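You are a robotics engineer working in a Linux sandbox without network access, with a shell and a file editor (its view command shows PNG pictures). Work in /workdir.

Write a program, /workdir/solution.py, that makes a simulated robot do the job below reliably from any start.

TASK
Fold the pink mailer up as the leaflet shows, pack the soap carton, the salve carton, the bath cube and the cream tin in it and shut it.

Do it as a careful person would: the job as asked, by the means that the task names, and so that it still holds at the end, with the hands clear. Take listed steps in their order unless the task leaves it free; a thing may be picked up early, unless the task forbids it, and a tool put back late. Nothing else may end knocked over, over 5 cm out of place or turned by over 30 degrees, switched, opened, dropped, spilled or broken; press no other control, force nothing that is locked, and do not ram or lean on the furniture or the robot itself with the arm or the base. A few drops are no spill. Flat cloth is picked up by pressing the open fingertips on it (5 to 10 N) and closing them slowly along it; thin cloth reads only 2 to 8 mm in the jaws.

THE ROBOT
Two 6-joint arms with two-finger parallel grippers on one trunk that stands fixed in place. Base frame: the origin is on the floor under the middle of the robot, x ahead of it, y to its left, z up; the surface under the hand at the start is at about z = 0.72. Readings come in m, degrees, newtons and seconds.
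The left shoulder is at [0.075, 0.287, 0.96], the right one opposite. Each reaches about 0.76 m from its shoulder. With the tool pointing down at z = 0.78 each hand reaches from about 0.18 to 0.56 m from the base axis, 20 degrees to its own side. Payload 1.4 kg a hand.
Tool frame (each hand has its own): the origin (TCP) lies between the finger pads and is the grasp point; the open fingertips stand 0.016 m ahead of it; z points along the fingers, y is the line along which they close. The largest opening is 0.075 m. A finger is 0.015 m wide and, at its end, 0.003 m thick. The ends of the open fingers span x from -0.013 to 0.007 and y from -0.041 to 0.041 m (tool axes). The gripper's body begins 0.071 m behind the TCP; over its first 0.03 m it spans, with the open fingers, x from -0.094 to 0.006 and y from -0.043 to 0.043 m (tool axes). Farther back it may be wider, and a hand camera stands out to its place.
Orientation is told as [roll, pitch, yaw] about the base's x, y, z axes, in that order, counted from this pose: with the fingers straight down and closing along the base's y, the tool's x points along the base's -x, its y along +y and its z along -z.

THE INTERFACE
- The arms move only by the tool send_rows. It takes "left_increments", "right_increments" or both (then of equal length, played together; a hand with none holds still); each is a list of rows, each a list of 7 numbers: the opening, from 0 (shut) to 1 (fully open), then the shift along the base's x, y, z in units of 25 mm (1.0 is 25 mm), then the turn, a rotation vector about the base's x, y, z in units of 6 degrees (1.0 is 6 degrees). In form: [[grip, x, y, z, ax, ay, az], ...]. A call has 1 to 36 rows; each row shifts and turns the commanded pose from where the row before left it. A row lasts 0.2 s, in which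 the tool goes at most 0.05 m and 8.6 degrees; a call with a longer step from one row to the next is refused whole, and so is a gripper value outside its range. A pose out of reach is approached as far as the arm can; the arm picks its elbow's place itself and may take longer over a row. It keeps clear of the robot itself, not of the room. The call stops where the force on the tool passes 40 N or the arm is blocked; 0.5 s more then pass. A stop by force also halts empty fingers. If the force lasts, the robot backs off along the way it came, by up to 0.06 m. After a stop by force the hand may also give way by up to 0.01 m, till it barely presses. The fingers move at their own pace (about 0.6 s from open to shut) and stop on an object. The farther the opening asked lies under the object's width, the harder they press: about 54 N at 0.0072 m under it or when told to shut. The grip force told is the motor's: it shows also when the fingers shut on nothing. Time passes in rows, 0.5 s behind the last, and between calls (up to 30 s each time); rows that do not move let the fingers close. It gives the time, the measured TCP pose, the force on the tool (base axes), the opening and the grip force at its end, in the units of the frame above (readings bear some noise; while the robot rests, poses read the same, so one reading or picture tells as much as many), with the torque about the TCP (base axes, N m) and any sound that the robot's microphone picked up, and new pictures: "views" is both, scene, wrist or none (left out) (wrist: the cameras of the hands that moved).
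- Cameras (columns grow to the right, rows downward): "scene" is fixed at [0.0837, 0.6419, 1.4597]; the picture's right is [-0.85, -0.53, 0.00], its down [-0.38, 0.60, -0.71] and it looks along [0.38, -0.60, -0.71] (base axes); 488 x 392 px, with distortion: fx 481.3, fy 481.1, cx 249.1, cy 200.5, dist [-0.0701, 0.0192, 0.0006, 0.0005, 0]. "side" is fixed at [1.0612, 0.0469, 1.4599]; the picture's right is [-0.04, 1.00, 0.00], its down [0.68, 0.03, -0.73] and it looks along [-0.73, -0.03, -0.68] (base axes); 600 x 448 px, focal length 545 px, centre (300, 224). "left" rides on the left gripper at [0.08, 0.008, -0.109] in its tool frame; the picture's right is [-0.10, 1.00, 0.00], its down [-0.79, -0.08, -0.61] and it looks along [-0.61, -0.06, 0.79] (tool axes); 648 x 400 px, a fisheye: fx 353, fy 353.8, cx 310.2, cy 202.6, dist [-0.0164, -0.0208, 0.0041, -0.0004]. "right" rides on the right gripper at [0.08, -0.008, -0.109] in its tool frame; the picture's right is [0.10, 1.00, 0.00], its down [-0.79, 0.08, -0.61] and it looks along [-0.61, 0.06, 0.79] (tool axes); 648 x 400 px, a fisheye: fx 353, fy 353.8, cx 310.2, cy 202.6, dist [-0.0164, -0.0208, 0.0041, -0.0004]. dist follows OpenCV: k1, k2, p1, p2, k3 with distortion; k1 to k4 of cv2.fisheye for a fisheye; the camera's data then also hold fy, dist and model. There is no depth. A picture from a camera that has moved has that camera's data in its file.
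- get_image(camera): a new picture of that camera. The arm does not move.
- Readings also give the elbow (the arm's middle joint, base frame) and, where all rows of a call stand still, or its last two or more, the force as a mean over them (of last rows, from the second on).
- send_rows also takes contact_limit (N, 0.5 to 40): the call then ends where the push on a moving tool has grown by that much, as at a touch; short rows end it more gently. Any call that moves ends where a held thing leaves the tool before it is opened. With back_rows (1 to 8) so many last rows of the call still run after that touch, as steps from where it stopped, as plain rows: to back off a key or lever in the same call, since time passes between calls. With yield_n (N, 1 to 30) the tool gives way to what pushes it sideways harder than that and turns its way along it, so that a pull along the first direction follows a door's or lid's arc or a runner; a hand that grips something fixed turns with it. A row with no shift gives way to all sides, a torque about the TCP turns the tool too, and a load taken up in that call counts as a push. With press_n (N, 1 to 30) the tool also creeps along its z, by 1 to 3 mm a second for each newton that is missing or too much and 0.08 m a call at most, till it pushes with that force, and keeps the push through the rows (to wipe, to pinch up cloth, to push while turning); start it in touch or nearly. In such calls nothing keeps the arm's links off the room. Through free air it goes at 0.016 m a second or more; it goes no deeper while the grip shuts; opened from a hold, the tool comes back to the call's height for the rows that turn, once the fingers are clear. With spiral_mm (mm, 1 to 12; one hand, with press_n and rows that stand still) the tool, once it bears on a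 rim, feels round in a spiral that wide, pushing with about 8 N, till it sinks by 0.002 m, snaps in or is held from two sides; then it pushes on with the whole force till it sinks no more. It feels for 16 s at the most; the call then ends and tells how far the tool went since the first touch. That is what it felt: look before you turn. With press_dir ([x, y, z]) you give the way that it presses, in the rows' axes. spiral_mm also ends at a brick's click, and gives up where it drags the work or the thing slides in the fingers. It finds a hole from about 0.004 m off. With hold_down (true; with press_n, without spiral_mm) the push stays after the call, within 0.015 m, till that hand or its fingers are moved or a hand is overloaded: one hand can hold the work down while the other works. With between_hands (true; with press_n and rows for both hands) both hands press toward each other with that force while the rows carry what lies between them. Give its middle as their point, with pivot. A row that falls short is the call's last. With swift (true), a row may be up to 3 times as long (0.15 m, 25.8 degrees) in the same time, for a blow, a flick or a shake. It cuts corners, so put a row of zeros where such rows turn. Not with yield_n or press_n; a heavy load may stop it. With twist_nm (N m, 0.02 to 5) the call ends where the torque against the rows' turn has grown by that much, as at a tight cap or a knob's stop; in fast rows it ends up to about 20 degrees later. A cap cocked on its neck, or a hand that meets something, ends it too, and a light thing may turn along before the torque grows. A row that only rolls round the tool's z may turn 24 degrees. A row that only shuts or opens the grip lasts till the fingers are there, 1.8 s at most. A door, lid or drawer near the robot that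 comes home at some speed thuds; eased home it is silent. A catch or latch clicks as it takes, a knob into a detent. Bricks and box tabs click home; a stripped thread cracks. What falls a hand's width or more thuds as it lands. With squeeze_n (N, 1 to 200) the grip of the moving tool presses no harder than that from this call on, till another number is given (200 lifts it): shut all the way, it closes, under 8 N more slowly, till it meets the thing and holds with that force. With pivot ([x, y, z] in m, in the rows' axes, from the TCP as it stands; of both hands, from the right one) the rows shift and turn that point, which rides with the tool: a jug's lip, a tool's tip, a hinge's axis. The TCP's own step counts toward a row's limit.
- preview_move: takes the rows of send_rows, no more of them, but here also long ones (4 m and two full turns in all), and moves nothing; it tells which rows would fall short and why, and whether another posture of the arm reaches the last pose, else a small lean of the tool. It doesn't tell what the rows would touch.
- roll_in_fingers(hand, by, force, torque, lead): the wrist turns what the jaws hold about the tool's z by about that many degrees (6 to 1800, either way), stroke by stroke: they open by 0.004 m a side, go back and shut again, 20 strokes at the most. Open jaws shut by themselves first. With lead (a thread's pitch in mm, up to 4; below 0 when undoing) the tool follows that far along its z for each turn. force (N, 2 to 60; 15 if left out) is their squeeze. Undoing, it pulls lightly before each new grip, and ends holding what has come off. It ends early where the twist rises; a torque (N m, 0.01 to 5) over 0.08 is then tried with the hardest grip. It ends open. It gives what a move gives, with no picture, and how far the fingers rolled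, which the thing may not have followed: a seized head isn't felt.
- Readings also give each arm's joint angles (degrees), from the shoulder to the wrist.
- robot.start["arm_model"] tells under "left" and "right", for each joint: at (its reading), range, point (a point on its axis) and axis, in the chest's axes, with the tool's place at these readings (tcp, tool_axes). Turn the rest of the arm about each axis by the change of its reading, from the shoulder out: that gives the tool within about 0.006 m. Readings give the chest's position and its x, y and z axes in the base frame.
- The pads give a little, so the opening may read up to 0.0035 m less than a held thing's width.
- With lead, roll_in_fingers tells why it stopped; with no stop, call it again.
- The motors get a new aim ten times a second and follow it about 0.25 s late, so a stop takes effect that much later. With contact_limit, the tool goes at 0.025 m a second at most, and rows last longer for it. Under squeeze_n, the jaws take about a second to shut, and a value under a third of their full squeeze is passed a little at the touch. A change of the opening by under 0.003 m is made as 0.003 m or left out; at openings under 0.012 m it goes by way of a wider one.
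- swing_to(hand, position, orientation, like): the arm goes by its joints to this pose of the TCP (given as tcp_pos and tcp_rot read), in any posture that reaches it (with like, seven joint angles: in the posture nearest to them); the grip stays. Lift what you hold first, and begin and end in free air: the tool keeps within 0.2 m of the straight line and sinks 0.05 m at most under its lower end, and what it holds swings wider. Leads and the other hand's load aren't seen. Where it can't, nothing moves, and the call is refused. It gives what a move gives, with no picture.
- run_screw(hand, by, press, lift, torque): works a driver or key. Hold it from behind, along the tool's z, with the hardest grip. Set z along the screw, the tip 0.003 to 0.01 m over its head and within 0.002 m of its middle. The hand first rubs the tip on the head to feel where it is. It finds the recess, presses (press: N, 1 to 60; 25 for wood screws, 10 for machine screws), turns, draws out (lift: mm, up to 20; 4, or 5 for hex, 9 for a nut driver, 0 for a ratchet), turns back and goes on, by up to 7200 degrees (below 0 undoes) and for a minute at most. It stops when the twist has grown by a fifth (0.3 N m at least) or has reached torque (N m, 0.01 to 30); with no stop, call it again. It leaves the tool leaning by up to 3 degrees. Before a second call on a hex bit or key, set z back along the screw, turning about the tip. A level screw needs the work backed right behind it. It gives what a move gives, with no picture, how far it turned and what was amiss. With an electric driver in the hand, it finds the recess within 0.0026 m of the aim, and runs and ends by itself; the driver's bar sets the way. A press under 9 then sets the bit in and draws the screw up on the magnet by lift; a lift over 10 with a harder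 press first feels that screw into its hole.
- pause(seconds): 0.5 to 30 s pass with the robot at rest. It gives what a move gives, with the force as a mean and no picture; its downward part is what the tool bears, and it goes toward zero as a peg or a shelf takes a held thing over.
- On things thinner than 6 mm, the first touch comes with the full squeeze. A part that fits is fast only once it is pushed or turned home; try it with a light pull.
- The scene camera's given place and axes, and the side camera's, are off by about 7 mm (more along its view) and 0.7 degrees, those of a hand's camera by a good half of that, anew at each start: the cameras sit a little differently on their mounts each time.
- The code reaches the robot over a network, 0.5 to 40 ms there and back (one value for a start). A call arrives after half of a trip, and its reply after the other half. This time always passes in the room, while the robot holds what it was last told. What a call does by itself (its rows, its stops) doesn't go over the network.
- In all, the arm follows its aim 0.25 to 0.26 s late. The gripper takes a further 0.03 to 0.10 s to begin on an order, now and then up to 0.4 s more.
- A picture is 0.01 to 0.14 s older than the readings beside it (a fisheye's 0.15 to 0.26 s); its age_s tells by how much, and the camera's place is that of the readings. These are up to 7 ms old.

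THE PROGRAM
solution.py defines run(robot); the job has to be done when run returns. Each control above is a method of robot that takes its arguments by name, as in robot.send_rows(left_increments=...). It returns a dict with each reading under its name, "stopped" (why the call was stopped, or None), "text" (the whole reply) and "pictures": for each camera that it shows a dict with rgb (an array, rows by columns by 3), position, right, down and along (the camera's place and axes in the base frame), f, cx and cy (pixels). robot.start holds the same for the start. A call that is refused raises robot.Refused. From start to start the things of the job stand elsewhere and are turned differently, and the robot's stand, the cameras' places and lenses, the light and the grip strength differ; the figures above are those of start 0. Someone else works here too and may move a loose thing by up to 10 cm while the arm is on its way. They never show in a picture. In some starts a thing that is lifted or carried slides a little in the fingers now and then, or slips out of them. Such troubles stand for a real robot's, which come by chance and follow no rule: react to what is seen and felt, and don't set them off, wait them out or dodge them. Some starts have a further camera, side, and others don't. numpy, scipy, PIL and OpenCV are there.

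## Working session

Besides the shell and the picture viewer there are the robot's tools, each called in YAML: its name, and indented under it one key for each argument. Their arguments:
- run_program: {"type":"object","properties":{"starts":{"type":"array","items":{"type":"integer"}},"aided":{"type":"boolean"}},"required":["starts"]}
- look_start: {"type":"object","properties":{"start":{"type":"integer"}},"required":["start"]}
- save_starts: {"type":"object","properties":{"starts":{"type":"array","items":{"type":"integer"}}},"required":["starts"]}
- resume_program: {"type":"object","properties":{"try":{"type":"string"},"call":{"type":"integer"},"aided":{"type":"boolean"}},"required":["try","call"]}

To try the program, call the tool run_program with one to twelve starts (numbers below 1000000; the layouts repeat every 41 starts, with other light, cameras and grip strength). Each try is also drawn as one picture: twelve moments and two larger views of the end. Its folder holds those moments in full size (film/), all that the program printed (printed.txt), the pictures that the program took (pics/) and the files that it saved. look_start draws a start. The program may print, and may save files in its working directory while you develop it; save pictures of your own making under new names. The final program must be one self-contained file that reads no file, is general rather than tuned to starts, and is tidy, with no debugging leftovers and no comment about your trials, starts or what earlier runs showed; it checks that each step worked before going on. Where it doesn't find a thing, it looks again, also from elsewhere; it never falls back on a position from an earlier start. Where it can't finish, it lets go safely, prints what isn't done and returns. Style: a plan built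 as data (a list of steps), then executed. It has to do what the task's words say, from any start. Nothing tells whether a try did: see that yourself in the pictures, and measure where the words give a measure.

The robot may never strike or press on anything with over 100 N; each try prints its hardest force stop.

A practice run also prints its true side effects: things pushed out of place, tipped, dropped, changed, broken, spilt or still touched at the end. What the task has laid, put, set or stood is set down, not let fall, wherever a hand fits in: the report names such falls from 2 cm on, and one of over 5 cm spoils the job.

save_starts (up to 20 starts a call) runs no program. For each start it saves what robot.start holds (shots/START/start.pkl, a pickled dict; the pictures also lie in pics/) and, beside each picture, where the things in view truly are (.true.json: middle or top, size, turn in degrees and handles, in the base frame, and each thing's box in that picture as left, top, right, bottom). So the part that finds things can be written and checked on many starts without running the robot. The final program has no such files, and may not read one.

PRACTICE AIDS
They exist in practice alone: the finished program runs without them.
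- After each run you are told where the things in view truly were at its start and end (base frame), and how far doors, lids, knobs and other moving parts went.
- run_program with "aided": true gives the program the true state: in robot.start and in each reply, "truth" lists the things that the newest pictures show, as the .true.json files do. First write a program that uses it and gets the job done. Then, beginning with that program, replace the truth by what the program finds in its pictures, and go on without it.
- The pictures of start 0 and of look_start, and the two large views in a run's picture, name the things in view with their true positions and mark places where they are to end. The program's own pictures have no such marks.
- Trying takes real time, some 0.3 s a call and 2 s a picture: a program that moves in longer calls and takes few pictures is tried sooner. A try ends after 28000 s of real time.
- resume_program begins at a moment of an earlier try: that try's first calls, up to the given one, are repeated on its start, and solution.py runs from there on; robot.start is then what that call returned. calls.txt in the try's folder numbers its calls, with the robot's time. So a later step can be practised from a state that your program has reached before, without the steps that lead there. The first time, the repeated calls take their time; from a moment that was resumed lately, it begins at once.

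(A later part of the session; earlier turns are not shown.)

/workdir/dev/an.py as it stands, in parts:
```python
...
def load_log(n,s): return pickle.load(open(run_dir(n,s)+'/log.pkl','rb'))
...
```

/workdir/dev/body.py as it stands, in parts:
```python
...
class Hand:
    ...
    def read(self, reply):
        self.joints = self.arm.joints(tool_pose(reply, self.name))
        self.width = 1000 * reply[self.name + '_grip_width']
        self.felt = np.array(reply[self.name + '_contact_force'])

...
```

```bash
cd /workdir/dev; cat plan.py harness.py
```

```text
from folds import *

# ---------------------------------------------------------------- the goods
# For each: its place in the mailer, how far before its middle it is taken and the hand's lean.

Packing = collections.namedtuple('Packing', 'x y ahead lean')
PACKING = {
    'soap carton': Packing(-43, 4, 4, 28),
    'salve carton': Packing(-1, 4, 4, 28),
    'bath cube': Packing(39, 23, 5, 37),
    'cream tin': Packing(42, -20, -2, 22),
}
UNDER_THE_LID = block((-170, 170), (54, 140), (0, 0))


def grasp(name):
    """The hand's pose in the frame of an item that lies as it will in the mailer."""
    return at((0, -PACKING[name].ahead, 8.5), tilted(0, 0, -PACKING[name].lean))


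def in_tray(job, item):
    return np.all(np.abs(carry(inverse(job.mailer.pose), item.pose[:3, 3])[:2]) < (95, 54))


def best_grasp(job, hand, item):
    """The slack and the pose of the best way for this hand to take the item."""
    things, options = cKDTree(job.obstacles(but=item.name)), []
    for angle in range(90, 450, item.form.period):
        pose = item.pose @ on_table(0, 0, angle, CARD * in_tray(job, item)) @ grasp(item.name)
        slack = min(hand.margin(pose), hand.margin(moved(pose, z=45)), 30)
        if slack > 0:
            shape = hand.shape(pose, item.form.width + 16)
            slack = min(slack, hand.body_gap(shape) / 1.5, 3 * (things.query(shape[:, :3])[0] - shape[:, 3]).min())
        options.append((slack, pose))
    return max(options, key=lambda option: option[0])


def pick_up(job, hand, name):
    """Goes over the item, looks again where it is and takes it."""
    for _ in range(4):
        before = job.items[name]
        width, over = before.form.width, 75 if in_tray(job, before) else 25 + before.form.thickness
        job.travel(hand, moved(best_grasp(job, hand, before)[1], z=over), width + 16, wait=1)
        views = job.views([hand])
        found = (job.find_item(name, views if over == 75 else views[:1], near(before.pose[:3, 3], 20))
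                 or job.find_item(name, views, near(before.pose[:3, 3], 140)))
        if not found:
            job.seek_items([name])
            continue
        job.items[name] = found
        slack, pose = best_grasp(job, hand, found)
        if found.form is before.form and offset(hand.goal, moved(pose, z=over), 30) < 14:
            job.require(slack > 1, f'the {name} cannot be taken where it lies')
            job.move({hand: [moved(pose, z=over - 12), moved(pose, z=found.form.thickness)]}, speed=8, wait=1)
            hand.take_up_lag()
            job.move({hand: [pose]}, speed=7, wait=1)
            job.move({hand: [(moved(pose, z=-0.2), 0)]}, wait=5, squeeze_n=9)
            job.require(abs(hand.width - width + 1) < 4.5, f'the {name} is not in the fingers')
            return
    raise Trouble(f'the {name} is not where it was seen')


def way_is_clear(job, name, begin, end):
    """Whether the item passes the others on the straight way between two places."""
    line = np.linspace(begin[:2], end[:2], 20)
    return all(cdist(line, [item.pose[:2, 3]]).min() > item.form.radius + job.items[name].form.radius + 8
               for other, item in job.items.items() if other != name and not in_tray(job, item))


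def carry_high(job, hand, name, pose):
    def raised(base):
        options = [moved(base, z=max(0, height - base[2, 3])) for height in (80, 66, 53)]
        return next((option for option in options if hand.reaches(option, 0, 1)), options[-1])

    job.move({hand: [raised(hand.goal)]}, speed=10)
    job.travel(hand, raised(pose), 0, speed=25, but=name, held=hand.width)


def carry_low(job, hand, name, pose):
    """Carries the item to over a pose on the table: just clear of the table, or of the items that are in the way."""
    begin, card = hand.goal, job.mailer.points
    height = 12 if way_is_clear(job, name, begin[:3, 3], pose[:3, 3]) else 36
    way = [moved(blend(begin, pose, part), z=height) for part in np.linspace(0, 1, 25)[1:]]
    standing = lifted(np.r_[card[card[:, 2] > 8], [-1000 * Z]], 0)
    if all(hand.reaches(step, 0, 2) and gap(hand.shape(step, hand.width), standing) > 5 for step in way):
        job.move({hand: [moved(begin, z=height), moved(pose, z=height)]}, speed=12)
    else:
        carry_high(job, hand, name, pose)


def put_down(job, hand, name, pose):
    job.move({hand: [(moved(pose, z=6), None, None), (pose, None, np.r_[-Z, 0, 0, 0])]}, speed=6, wait=1)
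    job.require(hand.holds, f'the {name} has slipped out')
    job.require(hand.lag < 14, f'the {name} does not go down')
    job.move({hand: [(moved(pose, z=0.2), job.items[name].form.width + 4, np.zeros(6))]}, wait=2, squeeze_n=200)
    job.move({hand: [(moved(pose, z=job.items[name].form.thickness + 5), None, None)]}, speed=10)


@contextlib.contextmanager
def holding(job, hand, name):
    """Takes the item. If what is done with it goes wrong, puts it back, or looks where it has fallen."""
    try:
        pick_up(job, hand, name)
        source, hand.burden = hand.goal, job.items[name].form
        yield
    except Trouble:
        if not hand.opening and hand.burden and hand.holds:
            carry_high(job, hand, name, source)
            put_down(job, hand, name, source)
        elif not hand.opening:
            job.fallen.add(name)
        hand.burden = None
        job.let_go(hand.name)
        job.seek_items(list(job.items))
        raise
    finally:
        hand.burden = None


def in_the_way(job, points):
    spots = cKDTree(points)
    return [name for name, item in job.items.items()
            if spots.query(item.pose[:2, 3])[0] < item.form.radius + 12 and not in_tray(job, item)]


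def hand_for(job, name):
    return job.body.left if job.items[name].pose[1, 3] > job.mailer.pose[1, 3] else job.body.right


def free_places(job, name, points):
    """The item as it might lie clear of these points and of all room that the job needs, the nearest first."""
    item, taken = job.items[name], cKDTree(np.r_[points, job.keep_free])
    here, radius = item.pose[:2, 3], item.form.radius
    others = [other.pose[:2, 3] for other in (job.mailer, *job.items.values()) if other is not item]
    spots = GROUND[::3, ::3][job.on_mat(radius)[::3, ::3]]
    spots = spots[(taken.query(spots)[0] > radius + 22) & (cdist(spots, others).min(1) > 90)]
    spots = sorted(spots, key=lambda spot: np.linalg.norm(spot - here) + 60 * (not way_is_clear(job, name, here, spot)))
    return (item.changed(on_table(*spot, yaw_of(item.pose) + by)) for spot in spots[:300] for by in (0, 30, -30, 60, -60))


def set_aside(job, name, points):
    """Moves an item to the nearest spot where it will not be in the way and can be taken again."""
    hand = hand_for(job, name)
    with holding(job, hand, name):
        held = inverse(job.items[name].pose) @ hand.goal
        goal = next((goal for goal in free_places(job, name, points)
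                     if all(hand.reaches(moved(goal.pose @ held, z=z), 0, 6) for z in (0, 50))
                     and best_grasp(job, hand, goal)[0] > 10), None)
        job.require(goal, f'there is no room to set the {name} aside')
        end = goal.pose @ held
        carry_low(job, hand, name, end)
        put_down(job, hand, name, end)
    job.items[name] = goal
    job.move({hand: [moved(end, z=25 + goal.form.thickness)]})


def make_room(job, points, least=-math.inf):
    """Sets aside what lies among these points and can be taken with that much slack, beginning with the easiest."""
    def slack(name):
        return best_grasp(job, hand_for(job, name), job.items[name])[0]

    for name in sorted(in_the_way(job, points), key=slack, reverse=True):
        if slack(name) > least:
            set_aside(job, name, points)


def lies_well(job, item):
    """Whether the item lies in the tray and leaves room for the wings and the tuck."""
    x, y, _ = carry(inverse(job.mailer.pose), item.points).T
    return np.abs(x).max() < 84 and -46 < y.min() and y.max() < 57


def pack(side, name):
    """Takes an item from the table, sets it down at its place in the mailer and looks whether it is there."""
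    job, hand, packing = side.job, side.hand, PACKING[name]
    place = on_table(packing.x, packing.y, 0, CARD) @ grasp(name)
    above = moved(place, y=-12 * (packing.y > 0), z=70)
    beside = moved(above, x=hand.side * 175 - packing.x)
    if job.rehearsing:
        job.move({hand: [(job.mailer.pose @ pose, 44, None) for pose in (above, place)]})
        job.room = np.r_[job.room, UNDER_THE_LID]
        return
    if name not in job.items:
        return
    job.stand_back(side.other.hand)
    inside = in_tray(job, job.items[name])
    if not inside or not lies_well(job, job.items[name]) and best_grasp(job, hand, job.items[name])[0] > 3:
        with holding(job, hand, name):
            if inside:
                job.move({hand: [moved(hand.goal, z=70)]}, speed=8)
            else:
                carry_low(job, hand, name, job.mailer.pose @ moved(beside, z=-70 - CARD))
                job.move({hand: [job.mailer.pose @ beside]}, speed=12, wait=1)
                job.look([hand])
            job.move({hand: [job.mailer.pose @ above]}, speed=10, wait=1)
            job.confirm(hand)
            job.move({hand: [job.mailer.pose @ moved(place, z=z) for z in (52, 30)]}, speed=10, wait=1)
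            job.require(hand.lag < 14, f'the {name} does not go down')
            hand.take_up_lag()
            put_down(job, hand, name, job.mailer.pose @ place)
        job.items[name] = job.items[name].changed(job.mailer.pose @ on_table(packing.x, packing.y, 90))
        job.move({hand: [job.mailer.pose @ above]}, speed=12)
    views = [job.view_tray(hand, carry(inverse(job.mailer.pose), job.items[name].pose[:3, 3])[0]), *job.views([])]
    if agreement(job.items[name], views)[0] < 250:
        job.survey()
        job.seek_items([name])
        job.require(in_tray(job, job.items[name]), f'the {name} is not in the mailer')
    item = job.items.pop(name)
    job.packed.append(item.changed(inverse(job.mailer.pose) @ item.pose))


# ---------------------------------------------------------------- placing the mailer


def handles(side, poses):
    """Poses, best first, in which the hand can lead the mailer through these poses of its own."""
    job, hand = side.job, side.hand
    if side.angle('outer') > 70:
        return [at((95, -12, 39), tilted(0, 0, -28))]
    spots = [(65, 0), (65, 30)]
    spots += [(135, 0), (135, -25), (135, 25)] if side.angle('outer') < 8 else []
    spots += [(65, 150), (110, 170)] if side.angle('back') < 8 else []
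    card, options = cKDTree(job.mailer.points), []
    balls = hand_shape(0, hand.side)
    far = np.linalg.norm(balls[:, :3], axis=1)
    for (x, y), yaw, out, back in itertools.product(spots, (-90, -60, -30, 0, 30, 60, 90), (0, 18), (0, -15, -30)):
        local = at((x, y, 3), tilted(yaw, out, back))
        along = [pose @ inverse(job.mailer.pose) @ side.world(local) for pose in poses]
        slack = min(20, *map(hand.margin, along), *(pose[0, 3] - job.near + 32 for pose in along))
        if slack > 3:
            clear = (card.query(carry(along[0], balls[:, :3]))[0] - 1.5 - balls[:, 3]) / np.clip(far / 80, 0.25, 1)
            slack = min(slack, clear[far > 14].min(), *(hand.body_gap(hand.shape(pose, 0)) - 10 for pose in along))
        if slack > 3:
            options.append((slack + x / 15 - abs(y) / 50, local))
    return [local for _, local in sorted(options, key=lambda option: -option[0])]


def lead(job, goal):
    """Moves the hands that bear on the mailer as if they took it along to the goal, with the pull that this needs."""
    paths, begin = {}, job.mailer.pose
    for hand in job.body.hands.values():
        way = [blend(begin, goal, part) @ inverse(begin) @ hand.goal for part in np.linspace(0, 1, 7)]
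        pulls = [np.r_[(b - a)[:2, 3] * 2.6 / max(0.7, np.linalg.norm((b - a)[:2, 3])), -7, 0, 0, 0] for a, b in zip(way, way[1:])]
        paths[hand] = [(None, None, pulls[0])] + [(pose, None, pull) for pose, pull in zip(way[1:], pulls)]
    job.move(paths, speed=9, wait=1)
    job.mailer = job.mailer.changed(blend(begin, goal, 0.9))


def drag(job, stance):
    """Leads the mailer with both hands to the stance, or as far toward it as they can."""
    sides, begin = [Side(job, name) for name in HANDS], job.mailer.pose

    def apart(pair):
        return all(gap(*(side.hand.shape(pose @ inverse(begin) @ side.world(local), 0)
                         for side, local in zip(sides, pair))) > 20 for pose in poses)

    for share in (1, 0.6, 0.3):
        goal = blend(begin, stance, share)
        poses = [blend(begin, goal, part) for part in (0, 0.55, 1.1)]
        pair = next(filter(apart, itertools.product(*(handles(side, poses)[:12] for side in sides))), None)
        if pair:
            break
    job.require(pair, 'the mailer cannot be moved to where it is needed')
    for side, local in zip(sides, pair):
        if side.angle('outer') > 70:
            clasp(side)
        else:
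            side.approach(moved(local, z=28), 0, confirm=side is sides[1])
    down = np.r_[-7 * Z, 0, 0, 0]
    job.move({side.hand: [side.world(local), (None, None, down)] for side, local in zip(sides, pair)}, speed=9)
    with contextlib.suppress(Trouble):
        for _ in range(4):
            lead(job, goal)
            job.look([side.hand for side in sides])
            if offset(job.mailer.pose, goal) < 5:
                break
    job.move({side.hand: [(moved(side.hand.goal, *(side.hand.pose - side.hand.goal)[:2, 3]), None, down)] for side in sides})
    for side in sides:
        (unclasp if side.angle('outer') > 70 else lift_off)(side)


def swept(mailer, stance):
    flat = carry(inverse(mailer.pose), mailer.points[mailer.points[:, 2] < 40])
    return np.concatenate([carry(blend(mailer.pose, stance, part), thinned(flat))[:, :2] for part in np.linspace(0, 1, 9)])


def rehearse(job, steps):
    rehearsal = Rehearsal(job)
    for step in steps:
        step.action(Side(rehearsal, step.side), *step.arguments)
    return rehearsal


def choose_stance(job, rehearsal):
    """The worth and the pose of the best place for the mailer: easy to reach, near, and with few items in the way."""
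    best, here = (-99, None), job.mailer.pose
    for spread in ((120, 140, 48), (20, 24, 6), (8, 8, 2)):
        middle = best[1] or (390, 0, -90)
        for place in itertools.product(*(np.linspace(m - s, m + s, 9 if best[1] is None else 5) for m, s in zip(middle, spread))):
            cost = np.linalg.norm(place[:2] - here[:2, 3]) / 120 + abs(wrap(place[2] - yaw_of(here))) / 30
            worth = min(12, rehearsal.slack(on_table(*place), max(-12, best[0] + cost))) - cost
            if worth > best[0]:
                best = max(best, (worth - 0.8 * len(in_the_way(job, rehearsal.footprint(on_table(*place)))), place))
    return best[0], on_table(*best[1])


def take_stance(job, rehearsal, stance, wanted):
    """Moves the mailer to the stance unless what was rehearsed can be done where it is, and clears the room for that."""
< truncated lines 309-361 >
... try:
            first = step is stage.steps[0]
            take_stance(job, rehearse(job, stage.steps if first else [step]), stage.stance, 7 if first else 3)
            step.action(Side(job, step.side), *step.arguments)
            job.survey({crease: high for crease, (_, high) in step.bends.items()})
            for crease, (low, high) in step.bends.items():
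                job.require(low <= job.mailer.angles[crease] <= high,
                            f'the {crease} is at {job.mailer.angles[crease]:.0f} degrees')
            return
        except (Trouble, job.robot.Refused) as trouble:
            print(f'{step.title}: {trouble}')
            job.let_go(step.side)
            with contextlib.suppress(Trouble):
                job.survey({crease: high for crease, (_, high) in step.bends.items()})
    raise Trouble(f'could not {step.title}')


def prepare(job):
    """Finds the things and makes the plan, as a list of (stage, step)."""
    for _ in range(ATTEMPTS):
        try:
            job.get_bearings()
            return [(stage, step) for stage in make_plan(job) for step in stage.steps]
        except (Trouble, job.robot.Refused) as trouble:
            print(f'look round: {trouble}')
            job.let_go()
    raise Trouble('could not find the mailer and the goods')


def run(robot):
    job, left = Job(robot), None
    try:
        left = prepare(job)
        while left:
            carry_out(job, *left[0])
            left.pop(0)
    except Exception as trouble:
        job.let_go()
        print(f'Stopped: {trouble}. Not done: {", ".join(step.title for _, step in left) if left else "anything"}.')
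# development harness: logs, saves states, resumes
import plan as P, job as J
from plan import *
import pickle,time,os,traceback,sys
np.set_printoptions(precision=1,suppress=True,linewidth=190)
def tname(k):
    k=k[12:];return k.replace('wall top','top').replace('lid wing','wing').replace(' flap','').replace(' wall','')
def short(k): return ''.join(w[0].upper() for w in k.split()[:-1])+k.split()[-1]
G=np.eye(4)
def tpose(t): return G@on_table(t['centre'][0]*1000,t['centre'][1]*1000,t['yaw'])
def diff(a,b): return np.r_[(a-b)[:2,3],wrap(yaw_of(a)-yaw_of(b),90)]
def xy(a): return np.r_[a[:2,3],yaw_of(a)].round()
class Spy:
    def __init__(s,robot,n=0,drop=()):
        s.robot,s.n,s.truth,s.fresh,s.Refused,s.drop=robot,n,{},{},robot.Refused,drop
        s.start=dict(robot.start);s.start['pictures']={k:v for k,v in robot.start.get('pictures',{}).items() if k not in drop}
        s.t=robot.start.get('t',0);s.note(robot.start);s.log=[];s.job=None;s.pics=0
    def note(s,r):
        s.t=r.get('t',s.t)
        for t in r.get('truth') or []: s.truth[t['name']]=t;s.fresh[t['name']]=s.n
    peek=0;shown={};within={}
    def send_rows(s,**k):
        call=s.__getattr__('send_rows');keys=[x for x in k if x.endswith('_increments')];n=len(k[keys[0]])
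        where=[x.name for x in traceback.extract_stack()]
        s.peek=next((s.within[w] for w in where[::-1] if w in s.within),0)
        if not s.peek or 'travel' in where: return call(**k)
        heard=None
        for a in range(0,n,s.peek):
            r=call(**dict(k,**{x:k[x][a:a+s.peek] for x in keys}));heard=r.get('heard') or heard
            o=f"    {s.n} {s.log[-1]['where'].split('/')[-1]} {min(n,a+s.peek)}/{n}"
            [s.get_image(camera=c) for c in s.cam.split()];m=s.truth.get('pink mailer');M=s.job.mailer.pose
            for x in keys:
                h=copy.copy(s.job.body.hands[x.split('_')[0]]);h.read(r);mi=np.diag([h.side,1,1,1])
                o+=f" {h.name[0]} {(mi@inverse(M)@h.pose)[:3,3]} w {h.width:.1f}"+(f" N {r[h.name+'_grasp_force']:.0f}" if r[h.name+'_grasp_force']>2 else '')
            if m:
                D=inverse(M)@tpose(m);D=np.r_[D[:2,3],yaw_of(D)]
                if np.abs(D-s.shown.get('box',0)).max()>1.5: o+=f' BOX {D.round()}';s.shown['box']=D
                if m['tilt']>1: o+=f" tilt {m['tilt']}"
            ch={c:v for c,v in s.angles().items() if abs(v-s.shown.get(c,0))>=(1 if c.endswith(("top","front","back","outer")) else 2)};s.shown.update(ch)
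            print(o,*[f'{short(c)} {v:.0f}' for c,v in ch.items()])
            if r['stopped']:
                r=dict(r,stopped=re.sub(r'row (\d+)',lambda m:f'row {int(m[1])+a}',r['stopped']));break
        return dict(r,heard=heard) if heard else r
    def __getattr__(s,name):
        def call(**k):
            r=getattr(s.robot,name)(**k);s.n+=1;s.note(r);s.pics+=len(r.get('pictures',{}))
            f=[x for x in traceback.extract_stack() if x.filename.endswith(('folds.py','plan.py'))]
            where='/'.join(f'{x.name}:{x.lineno}' for x in f[-2:])
            s.log.append(dict({a:b for a,b in r.items() if a not in('pictures','text')},n=s.n,call=name,where=where,args=k,
                M=s.job.mailer and s.job.mailer.pose,goal={h.name:(h.goal,h.force,h.aim,h.wanted,h.way,h.opening) for h in s.job.body.hands.values()},A=s.job.mailer and s.job.mailer.angles))
            for x in r:
                if not x.startswith(('left','right','chest')) and x not in ('t','text','truth','pictures','stops so far') and not x.startswith('stopped ') and r[x]: print(f'   !! {s.n} {where} {x}: {str(r[x])[:90]}')
            return r
        return call
    def show(s,tag,side,names,cams='scene side left right'):
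        [s.get_image(camera=c) for c in cams.split() if c in s.start['pictures']];job=s.job;F={tname(k):s.n-v for k,v in s.fresh.items()};A=s.angles()
        m=s.truth['pink mailer'];D=inverse(job.mailer.pose)@tpose(m)
        print('   ',s.n,tag,*[f'{short(k)} {A[k]}'+('' if F.get(k,0)<len(cams.split()) else '?') for k in map(side.crease,names)],'w',round(side.hand.width,1),round(job.body.reply[side.name+'_grasp_force']),(side.mirror@inverse(job.mailer.pose)@side.hand.pose)[:3,3],'box',xy(D),m['tilt'])
    def angles(s):
        A={tname(k):t['now'] for k,t in s.truth.items() if 'now' in t}
        m=s.truth.get('pink mailer')
        for k,t in s.truth.items():
            if m and k.endswith(' ear') and 'axis' in t and s.n-s.fresh.get(k,-9)<4 and abs(t['axis'][2])>0.85:
                a=on_table(0,0,m['yaw'])[:3,:3].T@np.array(t['axis']);a*=np.sign(a[2]);w='back' if 'back' in k else 'front'
                A[w]=round(90-math.degrees(math.asin(a[1]))*(1 if w=='back' else -1),1)
        return A
def pack_view(v):
    p=dict(v.picture);p['rgb']=cv2.imencode('.png',p['rgb'])[1].tobytes();return dict(picture=p,pose=v.pose,doubt=v.doubt,balls=v.balls,hand=v.hand and v.hand.name)
def unpack_view(d):
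    p=dict(d['picture']);p['rgb']=cv2.imdecode(np.frombuffer(p['rgb'],np.uint8),1);return View(p,d['pose'],d['doubt'],d['balls'],d['hand'])
def lite(t): return t and (t.name,t.pose,t.angles,FORMS.get(t.name,(BLANK,)).index(t.form))
def heavy(t): return t and Thing(t[0],FORMS.get(t[0],(BLANK,))[t[3] if len(t)>3 else 0],t[1],t[2])
def state_of(job):
    d=dict(job.__dict__);d.pop('robot');b=copy.copy(job.body);b.robot=None;b.reply=None;d['body']=b
    d['packed']=[lite(i) for i in job.packed];d['mailer']=lite(job.mailer);d['items']={k:lite(v) for k,v in job.items.items()};return d
def job_of(d,robot):
    job=Job.__new__(Job);job.fallen=set();job.__dict__.update(d);job.robot=job.body.robot=robot
    job.mailer=heavy(d['mailer']);job.items={k:heavy(v) for k,v in d['items'].items()}
    job.packed=[heavy(k) if isinstance(k,tuple) else job.items[k].changed(inverse(job.mailer.pose)@job.items.pop(k).pose) for k in d['packed']];return job
def instrument(spy):
    os.makedirs('looks',exist_ok=True);last={}
    init=View.__init__
    def vinit(s,picture,pose,doubt,balls=(),hand=None): init(s,picture,pose,doubt,balls,hand);s.balls=balls
    View.__init__=vinit
    views0=Job.views;seen={}
    def views(s,hands): seen['v']=views0(s,hands);return seen['v']
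    Job.views=views
    look0=Job.look
    def look(s,hands,loose=None,*a,**k):
        loose=loose or {};before=s.mailer;t0=time.process_time()
        try: return look0(s,hands,loose,*a,**k)
        finally:
            A=spy.angles();m=spy.truth.get('pink mailer')
            pickle.dump(dict(views=[pack_view(v) for v in seen['v']],before=lite(before),after=lite(s.mailer),loose=loose,truth=spy.truth,G=G),open(f'looks/{spy.n:04d}.pkl','wb'))
            o=f'  {spy.n} look {"".join(h.name[0] for h in hands)} at {xy(s.mailer.pose)} moved {diff(s.mailer.pose,before.pose)}'
            if m: o+=f' ERR {diff(s.mailer.pose,tpose(m))}'+(f' tilt {m["tilt"]}' if m['tilt']>1 else '')
            o+=''.join(f' {short(c)} {s.mailer.angles[c]:.0f}'+(f'({A[c]:.0f})' if c in A else '') for c in loose)
            ch={c:a for c,a in A.items() if abs(a-last.get(c,0))>=5 and c not in loose};last.update(ch);last.update({c:A[c] for c in loose if c in A})
            if ch: o+=' |'+''.join(f' {short(c)} {a:.0f}~{s.mailer.angles[c]:.0f}' for c,a in ch.items())
            print(o)
    Job.look=look
    find0=Job.find_item;count=itertools.count()
    def find(s,k,views,allowed):
        it=find0(s,k,views,allowed)
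        if spy.n>70:
            pickle.dump(dict(views=[pack_view(v) for v in views],before=lite(s.mailer),truth=spy.truth,G=G,name=k,allowed=allowed),open(f'looks/item{spy.n:04d}_{next(count)}.pkl','wb'))
            t=spy.truth[k];print(f'  {spy.n} find {k[:4]} {len(views)}v',f"{xy(inverse(s.mailer.pose)@it.pose)}f{lite(it)[3]} ERR{diff(it.pose,tpose(t))} z{t['centre'][2]*1000-720:.0f}" if it else 'NONE')
        return it
    Job.find_item=find
    tray0=Job.view_tray
    def tray(s,hand,x):
        v=tray0(s,hand,x);pickle.dump(dict(views=[pack_view(v)],before=lite(s.mailer),truth=spy.truth,G=G),open(f'looks/tray{spy.n:04d}.pkl','wb'))
        m=tpose(spy.truth['pink mailer'])
        print(f'  {spy.n} tray',*[f"{k[:4]} {v.agreement(i).round()} at {xy(inverse(m)@tpose(spy.truth[k]))} z{spy.truth[k]['centre'][2]*1000-720:.0f}" for k,i in s.items.items() if in_tray(s,i)])
        return v
    Job.view_tray=tray
    def loud(name):
        f=getattr(P,name)
        def g(job,*a,**k):
            print(f'  {spy.n} {name}',*[xy(x) if np.shape(x)==(4,4) else getattr(x,'name',x) for x in a if np.ndim(x)==0 or np.shape(x)==(4,4)])
            return f(job,*a,**k)
        setattr(P,name,g)
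    for n in ('drag','set_aside'): loud(n)
def session(resume=None,stop=None,drop=(),hook=None,within=(),cam='side',attempts=None):
    """resume=(run folder prefix, step index); stop=last step index"""
    def run(robot):
        import glob
        t0=time.time();index=0;plan=None;real=sys.stdout;sys.stdout=open('out.txt','w',buffering=1)
        if resume:
            cands=[(pickle.load(open(f'/workdir/runs/{a}/state_{b:02d}.pkl','rb')),a,b) for a,b in (resume if isinstance(resume,list) else [resume])]
            S,a,index=min(cands,key=lambda c:sum(np.abs(h.arm.joints(tool_pose(robot.start,h.name))-h.joints).sum() for h in c[0]['job']['body'].hands.values()));print('resumed',a,index)
            spy=Spy(robot,S['n'],drop);spy.truth=S['truth'];G[:]=S.get('G',G);job=job_of(S['job'],spy)
            spy.start['pictures']=S['lenses'];spy.job=job;instrument(spy)
            plan=rebuild(job,S['plan'])
        else:
            spy=Spy(robot,0,drop);job=Job(spy);spy.job=job;instrument(spy)
        spy.within,spy.cam=dict(within),cam
        if attempts: P.ATTEMPTS=attempts
        try:
            if not resume:
                plan=prepare(job);m=spy.truth.get('pink mailer')
                print('bearings',spy.n,round(spy.t),xy(job.mailer.pose),m and diff(job.mailer.pose,tpose(m)),'table',job.near,job.far,job.right,job.left,list(job.fixed))
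                if m: G[:]=job.mailer.pose@inverse(tpose(m))
                print('  items',*[f'{xy(i.pose)}'+(f'{diff(i.pose,tpose(spy.truth[k]))}' if k in spy.truth else '') for k,i in job.items.items()])
                print('  plan',*[f'{xy(st.stance)} {st.steps[0].side}' for st,sp in plan if sp is st.steps[0]])
            if hook: return hook(job,plan,spy)
            while index<len(plan) and (stop is None or index<=stop):
                save(job,spy,plan,index)
                print(f'[{index}] call {spy.n} t {spy.t:.0f} real {time.time()-t0:.0f}: {plan[index][1].title} ({plan[index][1].side})')
                carry_out(job,*plan[index]);index+=1
            save(job,spy,plan,index)
        except Trouble as e: print('STOPPED',e);job.let_go()
        except Exception: traceback.print_exc(file=sys.stdout)
        finally:
            pickle.dump(spy.log,open('log.pkl','wb'));print(f'end [{index}] call {spy.n} t {spy.t:.0f} real {time.time()-t0:.0f} cpu {time.process_time():.0f} pics {spy.pics}')
            sys.stdout=real;print(*[l for l in open('out.txt') if not l.startswith((' ','[','bear'))][-6:],sep='')
    return run
def midway(cases,within=(),cam='side scene',drop=()):
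    """cases: (run folder, step index, call, function(job, plan, spy))"""
    def run(robot):
        real=sys.stdout;sys.stdout=open('out.txt','w',buffering=1);t0=time.time();best=[]
        for a,index,call,fn in cases:
            S=pickle.load(open(f'/workdir/runs/{a}/state_{index:02d}.pkl','rb'));L=pickle.load(open(f'/workdir/runs/{a}/log.pkl','rb'))
            e=next(x for x in L if x['n']==call);r=next(x for x in L[::-1] if x['n']<=call and 'left_tcp_pos' in x)
            best.append((sum(np.abs(np.subtract(r[k],robot.start[k])).sum() for k in ('left_tcp_pos','right_tcp_pos'))+abs(r['t']-robot.start['t'])/1e3,a,call,fn,S,e))
        _,a,call,fn,S,e=min(best,key=lambda b:b[0]);print('midway',a,call)
        spy=Spy(robot,call,drop);spy.truth=S['truth'];G[:]=S['G'];job=job_of(S['job'],spy);spy.start['pictures']=S['lenses'];spy.job=job;instrument(spy)
        spy.within,spy.cam=dict(within),cam;job.mailer=job.mailer.changed(e['M'],e['A']);job.watching={}
        for n,h in job.body.hands.items(): h.goal,h.force,h.aim,h.wanted,h.way,h.opening=e['goal'][n]
        job.body.take(robot.start)
        try: fn(job,rebuild(job,S['plan']),spy)
        except Trouble as e: print('STOPPED',e)
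        except Exception: traceback.print_exc(file=sys.stdout)
        finally:
            pickle.dump(spy.log,open('log.pkl','wb'));print(f'end call {spy.n} t {spy.t:.0f} real {time.time()-t0:.0f}')
            sys.stdout=real;print(*[l[:200] for l in open('out.txt')][-60:],sep='')
    return run
def save(job,spy,plan,index):
    lenses={k:{a:b for a,b in p.items() if a!='rgb'} for k,p in spy.start['pictures'].items()}
    pickle.dump(dict(job=state_of(job),n=spy.n,G=G,truth=spy.truth,lenses=lenses,plan=[(st.stance,sp.title,sp.side) for st,sp in plan]),open(f'state_{index:02d}.pkl','wb'))
def rebuild(job,saved):
    out=[];k=0;job=copy.copy(job);job.items={i.name:i.changed(job.mailer.pose@i.pose) for i in job.packed}|job.items
    for ways in stage_options(job):
        steps=next((w for w in ways if w[0].side==saved[k][2]),ways[0]);st=Stage(saved[k][0],steps);out+=[(st,s) for s in steps];k+=len(steps)
    return out
```

```bash
cd /workdir/dev; sed -n 295,311p body.py; sed -n 1,82p job.py
```

```text
        if hand.margin(pose) < 1:
            raise Trouble(f'the {hand.name} hand cannot reach {pose[:3, 3].round()}')
        here, things, draw = hand.goal, cKDTree(points), self.draw
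        ends = [(end, self.room(hand, end, opening, things) - 1.5) for end in (here, pose)]
        for between in detours():
            way = self.route(hand, [here, *between, pose])
            if way and all(self.room(hand, step, opening, things) >= min(
                    18, *(room + np.linalg.norm((step - end)[:3, 3]) / 8 for end, room in ends))
                    for step in way[len(way) // 2::4] + way):
                return way
        raise Trouble(f'no clear way for the {hand.name} hand to {pose[:3, 3].round()}')

    def take(self, reply):
        self.reply = reply
        self.clicks += str(reply.get('heard')).count('click')
        for hand in self.hands.values():
            hand.read(reply)
from calib import *

# ---------------------------------------------------------------- the job's state, and looking at it


def tilted(yaw=0, out=0, back=0):
    """A hand that points down with its camera toward -y, turned by yaw, its top then leant toward +x and +y."""
    return turn([-back, out, 0]) @ turn(Z * (90 + yaw)) @ DOWN


def at(point, rotation, tip=(0, 0, 0)):
    """The hand's pose that brings one of its own points to a point."""
    return frame(rotation, np.asarray(point, float) - rotation @ np.asarray(tip, float))


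def moved(pose, x=0, y=0, z=0):
    return frame(origin=(x, y, z)) @ pose


def drawn_back(pose, by):
    return pose @ frame(origin=-by * Z)


def load(*force):
    """A waypoint that only changes the push."""
    return None, None, force


def jaws(opening):
    """A waypoint that only changes the opening."""
    return None, opening


LID_ROOM = block((-150, 150), (-170, 200), (0, 215), step=25)
SPRUNG_BACK = 55  # A side that is not yet rolled in does not stay up any higher.


class Job:
    """The robot, and what it knows of the things on the table."""

    rehearsing = False

    def __init__(self, robot):
        self.robot, self.body = robot, Body(robot)
        self.fixed = {name: inverse(TABLE) @ camera_pose(picture)
                      for name, picture in robot.start['pictures'].items() if name not in HANDS}
        self.calibrated = False
        self.mailer, self.items, self.packed, self.fallen = None, {}, [], set()
        self.near, self.far, self.right, self.left = 100.0, 900.0, -650.0, 650.0
        self.keep_free = np.zeros((0, 2))
        self.watching = {}

    def require(self, condition, complaint):
        if not condition:
            raise Trouble(complaint)

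    def move(self, paths, **options):
        for hand in paths:
            self.watching.pop(hand.name, None)
        return self.body.move(paths, **options)

    def pause(self, seconds):
        self.body.take(self.robot.pause(seconds=seconds))

    def obstacles(self, but=None):
        wall = block((self.far, self.far), (self.right, self.left), (0, 300), step=20)
        things = [self.mailer, *(item for name, item in self.items.items() if name != but),
                  *(item.changed(self.mailer.pose @ item.pose) for item in self.packed)]
        return np.concatenate([wall + np.outer(wall[:, 2], X) / 5, *(thing.points for thing in things)])

    def travel(self, hand, pose, opening, speed=40.0, wait=0, but=None, held=None):
        way = self.body.find_way(hand, pose, held or opening, self.obstacles(but))
        hand.trim = 0.0
        self.move({hand: [(step, opening, np.zeros(6)) for step in way]}, speed=speed, wait=wait)

    def view(self, camera):
        picture = self.robot.get_image(camera=camera)['pictures'][camera]
        hand = self.body.hands.get(camera)
        balls = np.concatenate([arm.shape(arm.pose, arm.width) for arm in self.body.hands.values() if arm is not hand])
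        balls = balls[(balls[:, 3] > 0) | (np.arange(len(balls)) % 5 == 0)]
        if hand:
            doubt = np.array([1.2, 0.3]) * (1 + np.linalg.norm(hand.force[:3]) / 4) if self.calibrated else (30, 5)
```

```bash
cd /workdir/dev; sed -n 305,365p plan.py; cat an.py build.py; (time python3 dry.py 3) 2>&1 | tail -20
```

```text
def take_stance(job, rehearsal, stance, wanted):
    """Moves the mailer to the stance unless what was rehearsed can be done where it is, and clears the room for that."""
    wanted = min(wanted, rehearsal.slack(stance) - 2)
    for less in (0, 1, 2, 3):
        if rehearsal.slack(job.mailer.pose) >= max(1.5, wanted - less) or job.mailer.angles['lid'] > 25:
            break
        make_room(job, swept(job.mailer, stance))
        make_room(job, rehearsal.footprint(stance), least=8)
        drag(job, stance)
        job.survey()
    job.require(rehearsal.slack(job.mailer.pose) > 1, 'the mailer does not lie where the hands can work on it')
    make_room(job, rehearsal.footprint(job.mailer.pose))


# ---------------------------------------------------------------- the plan

Step = collections.namedtuple('Step', 'title side action arguments bends')
Stage = collections.namedtuple('Stage', 'stance steps')
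ATTEMPTS = 4


def stage_options(job):
    """The stages of the job in their order, each as the ways to do it; a way is a list of steps."""
    def wall(name):
        return [[Step(f'raise the {name} wall', side, raise_wall, (name,),
                      {name: (52, 110), f'{side} {name} ear': (-60, 130), f'{side} wing': (-90, 180)})] for side in HANDS]

    tray = [Step(f'fold the {side} ears in', side, fold_ears, (),
                 {f'{side} back ear': (40, 180), f'{side} front ear': (40, 180)}) for side in HANDS]
    tray += [Step(f'lift the end of the {side} side', side, start_side_wall, (), {f'{side} inner': (6, 60)}) for side in HANDS]
    tray += [Step(f'fold the {side} side wall', side, fold_side, (),
                  {f'{side} outer': (78, 110)}) for side in HANDS[::-1]]
    goods = [Step(f'pack the {name}', hand_for(job, name).name, pack, (name,), {}) for name in GOODS]
    lid = [Step('shut the lid', 'right', shut_lid, (),
                {'lid': (86, 100), 'tuck': (-90, 130), 'left wing': (-90, 130), 'right wing': (-90, 130)})]
    return [wall('back'), wall('front'), [tray + goods + lid]]


def make_plan(job):
    """Chooses for each stage the way to do it and the mailer's place."""
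    plan, state = [], Rehearsal(job)
    for ways in stage_options(job):
        rehearsals = [rehearse(state, steps) for steps in ways]
        (_, stance), steps, rehearsal = max(zip((choose_stance(state, each) for each in rehearsals), ways, rehearsals),
                                            key=lambda option: option[0][0])
        job.keep_free = np.r_[job.keep_free, swept(state.mailer, stance), rehearsal.footprint(stance)]
        state.mailer = rehearsal.mailer.changed(stance)
        plan.append(Stage(stance, steps))
    return plan


def carry_out(job, stage, step):
    """Does a step and looks whether it worked, again and again if need be."""
    for _ in range(ATTEMPTS):
        try:
            first = step is stage.steps[0]
            take_stance(job, rehearse(job, stage.steps if first else [step]), stage.stance, 7 if first else 3)
            step.action(Side(job, step.side), *step.arguments)
            job.survey({crease: high for crease, (_, high) in step.bends.items()})
# analysis helpers
from harness import *
import harness as H,glob
def run_dir(n,s): return glob.glob(f'/workdir/runs/{n:03d}_start{s}')[0]
def load_log(n,s): return pickle.load(open(run_dir(n,s)+'/log.pkl','rb'))
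def load_state(n,s,i):
    S=pickle.load(open(run_dir(n,s)+f'/state_{i:02d}.pkl','rb'));H.G[:]=S['G']
    class R: start={'pictures':S['lenses']};Refused=RuntimeError
    return job_of(S['job'],R),S
def local(job,e,name,M=None):
    h=job.body.hands[name];h.read(e);M=e['M'] if M is None else M;m=np.diag([h.side,1,1,1])
    return m@inverse(M)@h.pose@np.diag([1,h.side,1,1]),m@inverse(M)@e['goal'][name][0]@np.diag([1,h.side,1,1])
def trace(n,s,a,b,i=0):
    job,S=load_state(n,s,i)
    for e in load_log(n,s):
        if a<=e['n']<=b and e['call']=='send_rows':
            o=f"{e['n']} {e['where'].split('/')[-1]}"
            for name in HANDS:
                if name+'_increments' in e['args']:
                    p,g=local(job,e,name);o+=f" {name[0]} {p[:3,3]} off {(p-g)[:3,3]} w {e[name+'_grip_width']*1000:.1f}"
            print(o)
PARTS=list(BLANK.parts)
def label(hand,opening,i):
    n=len(hand_shape(2*round(float(opening)/2),hand.side));hs=hand_shape(2*round(float(opening)/2),hand.side)
    if i>=n: return ['upper','fore','wrist','yoke','link'][sum(int(i-n>=k) for k in (8,17,18,19))]
    return str(hs[i].round().astype(int).tolist())
def clearances(hand,pose,opening,thing,skip=(),top=3,arm=True):
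    if arm: s=hand.shape(pose,opening)
    else: hs=hand_shape(2*round(float(opening)/2),hand.side);s=np.c_[carry(pose,hs[:,:3]),hs[:,3]]
    out=[((s[:,2]-s[:,3]).min(),'table',label(hand,opening,(s[:,2]-s[:,3]).argmin()))]
    for k,name in enumerate(PARTS):
        if name in skip: continue
        d=cKDTree(thing.points[BLANK.cloud_part==k]).query(s[:,:3])[0]-s[:,3]-1.4;out.append((d.min(),short(name),label(hand,opening,d.argmin())))
    return ' '.join(f'{b}:{a:.0f}{c}' for a,b,c in sorted(out)[:top])
# concatenates the modules into one file
import re,sys
order='geo kin body things sight calib job folds plan'.split()
imports=[];parts=[]
for m in order:
    L=[]
    for line in open(f'/workdir/dev/{m}.py').read().splitlines():
        if re.match(r'from (%s) import \*'%'|'.join(order),line): continue
        if re.match(r'(import|from) \S+',line): imports.append(line) if line not in imports else 0;continue
        L.append(line)
    parts.append('\n'.join(L).strip('\n'))
std=sorted(i for i in imports if i.split()[1] in 'collections contextlib copy functools itertools math re'.split())
rest=[i for i in imports if i not in std];rest=sorted(i for i in rest if i.startswith('import'))+sorted(i for i in rest if i.startswith('from'))
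head='"""Folds the pink mailer, packs the four goods in it and shuts it."""\n'
text=head+'\n'.join(std)+'\n\n'+'\n'.join(rest)+'\n\n'+'\n\n\n'.join(parts)+'\n'
open(sys.argv[1] if len(sys.argv)>1 else '/workdir/solution.py','w').write(text)
print(len(text.splitlines()),'lines')
3 [449. 122. -95.] 300.0 [382.  74. -64.]l [ 372.   85. -118.]l [414. -27. -94.]l 0 D Aso 1 D 2 Asa Acr D 3 4 5 6 7 8 9 10 11 12 | t 928 n 331 p 206 cpu 52

real	0m53.421s
user	0m52.614s
sys	0m0.638s
```

```bash
cd /workdir; cp solution.py /tmp/exp_gather.py; cat solution.py; python3 dev/build.py; python3 -c "import ast;ast.parse(open('solution.py').read())"
```

```text
import sys; sys.path.insert(0,'/workdir/dev')
from harness import *
def fn(job,plan,spy):
    s=Side(job,'left');N=('front','back','front ear','back ear','wing','lid')
    for F,yaw in ((13,0),(13,-10),(16,-10)):
        print('force',F,'yaw',yaw);R=turn(Z*yaw)@SLOPE
        s.approach(at((99,1,78),R,FLANK),74)
        s.go(at((99,1,60),R,FLANK),(None,None,push(-F*Z,R,FLANK)),speed=6,wait=1)
        spy.show('bear',s,N,'side scene')
        for o in (66,58,52,46,40,50,38):
            s.go((at((97,0,57-max(0,50-o)/4),R,FLANK),o),speed=1,wait=3);spy.show(f'g{o}',s,N,'side scene')
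        lift_off(s,x=10,z=35)
run=midway([('123_start29',6,341,fn)])
2206 lines
```

run_program:
  starts: [32]

```text
start 32: the program ran to its end; ended at 1116 s after 587 calls; force stops 0; side effects: none; picture: runs/127_start32/film.png
truly, at the start (base frame, m): pink mailer middle [0.348, 0.119, 0.721], turned -103.0 degrees; soap carton middle [0.328, 0.407, 0.73], turned -121.0 degrees; pink mailer inside top [0.352, 0.118, 0.723], turned -103.0 degrees; salve carton middle [0.328, -0.189, 0.73], turned -76.0 degrees; bath cube middle [0.414, 0.454, 0.731], turned -94.0 degrees; cream tin middle [0.429, -0.204, 0.729], turned -85.0 degrees; pink mailer right inner wall middle [0.304, -0.068, 0.721], turned to 0.0 degrees (shut 90.0, open 0.0); pink mailer right wall top middle [0.311, -0.037, 0.721], turned to 0.0 degrees (shut 90.0, open 0.0); pink mailer right outer wall middle [0.319, -0.005, 0.721], turned to -0.0 degrees (shut 90.0, open 0.0); pink mailer right front ear middle [0.241, 0.022, 0.721], turned to -0.0 degrees (shut 90.0, open 0.0); pink mailer left front ear middle [0.295, 0.253, 0.721], turned to -0.0 degrees (shut 90.0, open 0.0); pink mailer right back ear middle [0.4, -0.015, 0.721], turned to 0.0 degrees (shut 90.0, open 0.0); pink mailer left outer wall middle [0.377, 0.243, 0.721], turned to -0.0 degrees (shut 90.0, open 0.0); pink mailer left wall top middle [0.384, 0.274, 0.721], turned to 0.0 degrees (shut 90.0, open 0.0); pink mailer left inner wall middle [0.391, 0.305, 0.721], turned to 0.0 degrees (shut 90.0, open 0.0); pink mailer front wall middle [0.267, 0.138, 0.721], turned to 0.0 degrees (shut 90.0, open 0.0)
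truly, at the end (base frame, m): pink mailer left wall top middle [0.408, 0.069, 0.779], turned to 93.8 degrees (shut 90.0, open 0.0); pink mailer right wall top middle [0.411, -0.121, 0.78], turned to 89.5 degrees (shut 90.0, open 0.0); pink mailer left outer wall middle [0.408, 0.073, 0.751], turned to 89.5 degrees (shut 90.0, open 0.0); pink mailer right outer wall middle [0.411, -0.124, 0.751], turned to 89.6 degrees (shut 90.0, open 0.0); pink mailer left inner wall middle [0.408, 0.066, 0.751], turned to 85.5 degrees (shut 90.0, open 0.0); pink mailer left lid wing middle [0.409, 0.056, 0.757], turned to 103.2 degrees (shut 90.0, open 0.0); pink mailer right inner wall middle [0.411, -0.118, 0.751], turned to 90.6 degrees (shut 90.0, open 0.0); pink mailer lid middle [0.41, -0.026, 0.777], turned to 91.2 degrees (shut 90.0, open 0.0); pink mailer front wall middle [0.355, -0.027, 0.75], turned to 89.1 degrees (shut 90.0, open 0.0); pink mailer back wall middle [0.463, -0.025, 0.751], turned to 91.3 degrees (shut 90.0, open 0.0); mailer leaflet middle [0.768, 0.19, 0.853], turned -90.0 degrees
truly, parts that move: pink mailer right inner wall turns from 90 (shut) to 0 (open) degrees: 0 at the start, 0 to 111.1 on the way, 90.6 at the end; pink mailer right wall top turns from 90 (shut) to 0 (open) degrees: 0 at the start, -0.4 to 105.4 on the way, 89.5 at the end; pink mailer right outer wall turns from 90 (shut) to 0 (open) degrees: -0 at the start, -0.1 to 90.4 on the way, 89.6 at the end; pink mailer right front ear turns from 90 (shut) to 0 (open) degrees: -0 at the start, -34.7 to 161.7 on the way, 89.5 at the end; pink mailer left front ear turns from 90 (shut) to 0 (open) degrees: -0 at the start, -1.2 to 160.4 on the way, 89.5 at the end; pink mailer right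 back ear turns from 90 (shut) to 0 (open) degrees: 0 at the start, -1.1 to 155.5 on the way, 89.5 at the end; pink mailer left outer wall turns from 90 (shut) to 0 (open) degrees: -0 at the start, -0.1 to 90.4 on the way, 89.5 at the end; pink mailer left wall top turns from 90 (shut) to 0 (open) degrees: 0 at the start, -0.3 to 105.9 on the way, 93.8 at the end
```

```bash
cd /workdir; cat runs/127_start32/printed.txt | head; ls runs/127_start32
```

```text
calls.txt
film
film.png
pics
printed.txt
solution.py
```

View /workdir/runs/127_start32/film.png

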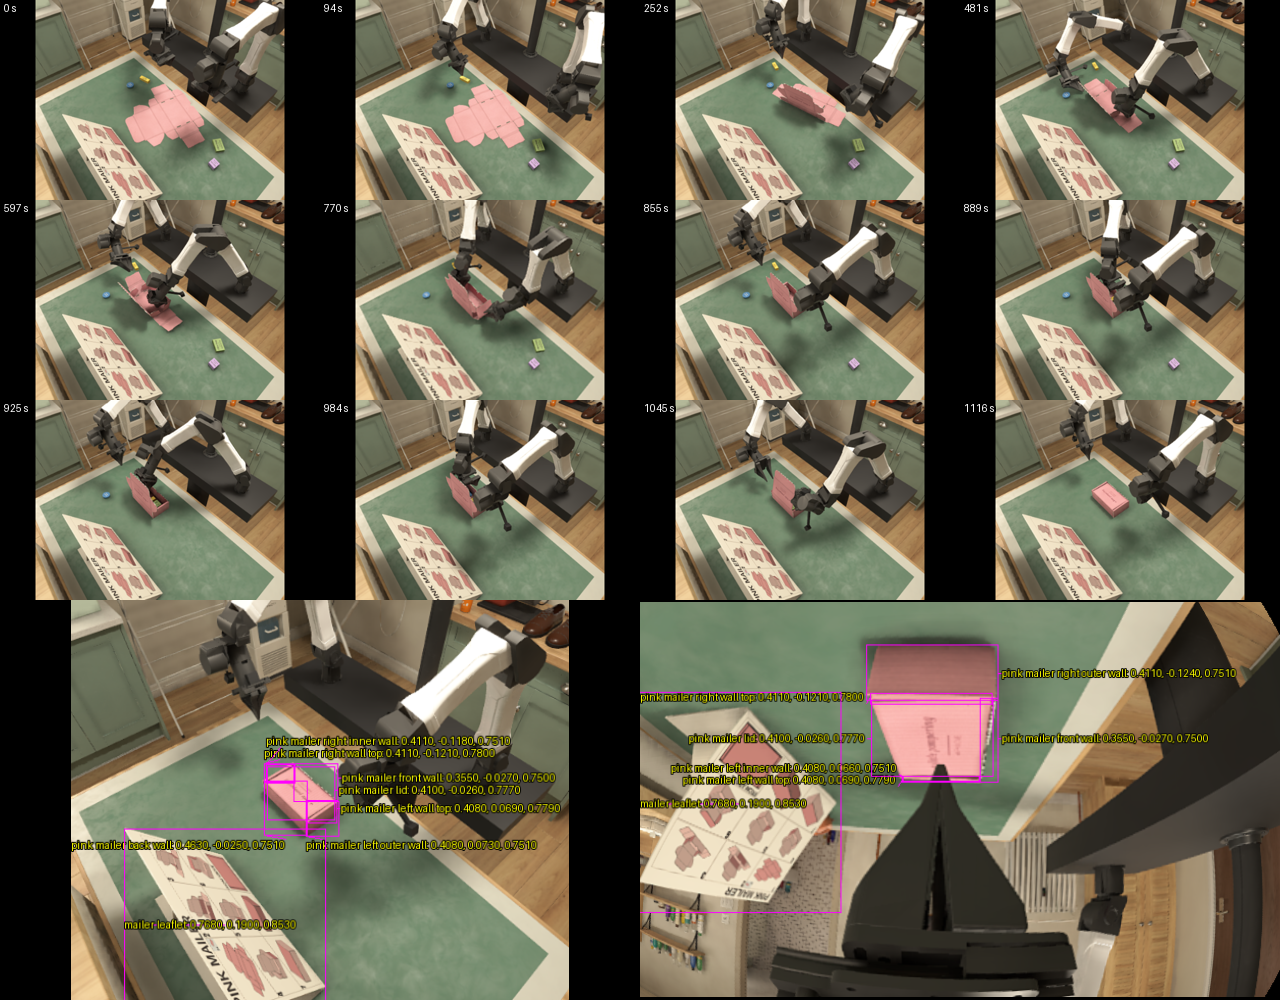

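```bash
cd /workdir/dev; cat > /tmp/t.py <<'E'
from an import *
for d in sorted(glob.glob('/workdir/runs/12[23]_start*')):
    n,s=map(int,re.findall(r'(\d+)_start(\d+)',d)[0])
    L=load_log(n,s);out=[]
    last=None
    for e in L:
        for t in e.get('truth') or []:
            if t['name']=='pink mailer front wall' and e['n']<345:
                v=round(t['now'])
                if last is None or abs(v-last)>=2: out.append(f"{e['n']}:{v}");last=v
    print(n,s,*out[:14])
E
python3 - < /tmp/t.py; grep -l "Ffront\|front wall turns" -r /workdir/runs --include=*.txt | head -3; grep -n "142\|150\|155" /workdir/runs/*/solution.py | grep -i "crank\|(142" | head
```

```text
122 1 1:0 178:87 179:139 181:89 182:81 216:77 319:88
122 10 5:0 167:86 168:140 170:88 171:82 205:76 306:89
122 11 1:0 176:87 177:139 179:89 180:81 225:76 328:88
122 14 1:0
122 15 1:0 192:86 193:139 195:88 196:82 236:76
122 24 6:0 179:85 180:138 182:88 183:81 228:75
122 30 1:0 181:85 182:139 184:87 185:82 233:76 334:91
122 37 1:0 182:86 183:139 185:88 186:81 238:76
122 4 1:0 184:87 185:139 187:89 188:81 240:76
122 6 1:0 134:86 135:139 137:89 138:81 183:75 284:88
122 7 1:0 170:86 171:140 173:89 174:82 238:77
122 8 1:0 168:87 169:138 171:89 172:81 206:75 307:88
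123 16 1:0 177:87 178:139 180:89 181:81 215:76 316:88
123 17 1:0 103:2 166:0 183:86 184:139 186:88 187:82 252:75
123 19 1:0 182:86 183:139 185:89 186:81 232:76
123 20 1:0 202:85 203:139 205:88 206:81 258:76
123 22 1:0 172:87 173:140 175:90 176:82 241:76
123 23 1:0 125:2 158:0 174:85 175:139 177:88 178:81 213:75 314:88
123 25 1:0 159:86 160:139 162:89 163:82 208:76 296:91 328:89
123 26 1:0
123 27 1:0 162:86 163:139 165:89 166:82 230:76
123 28 1:0
123 29 1:0 145:2 196:0 213:86 214:138 216:89 217:81 257:76 275:74
123 31 5:0 152:87 153:139 155:88 156:82 191:76 292:88
/workdir/runs/052_start37/solution.py:17:    B.go('150',own=[(arc(132,46),None,[0,1,-3]),(arc(142,46),None,[0,3,-8]),(arc(150,46),None,[0,5,-20])],speed=5,wait=2);B.ang('right');dry(B,front=150)
/workdir/runs/053_start37/solution.py:11:    B.go('150',own=[(arc(132,46),None,[0,1,-3]),(arc(142,46),None,[0,3,-8]),(arc(150,46),None,[0,5,-20])],speed=5,wait=2);B.ang('right');dry(B,front=150)
/workdir/runs/054_start37/solution.py:12:    for phi,om,F in ((30,42,0),(60,30,0),(75,15,0),(90,-8,-1),(105,-25,-3),(120,-30,-4),(142,-36,-5)):
/workdir/runs/054_start37/solution.py:13:        B.go(f'crank {phi}',own=[(E('front',phi,om,43),None,[0,0,F])],speed=6,say=phi in (30,90,142));dry(B,phi,front=phi,front_earR=om)
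/workdir/runs/127_start32/solution.py:1370:              ((30, 42, 0), (60, 30, 0), (75, 15, 0), (90, -8, -1), (105, -25, -3), (120, -30, -4), (142, -36, -5))),
```

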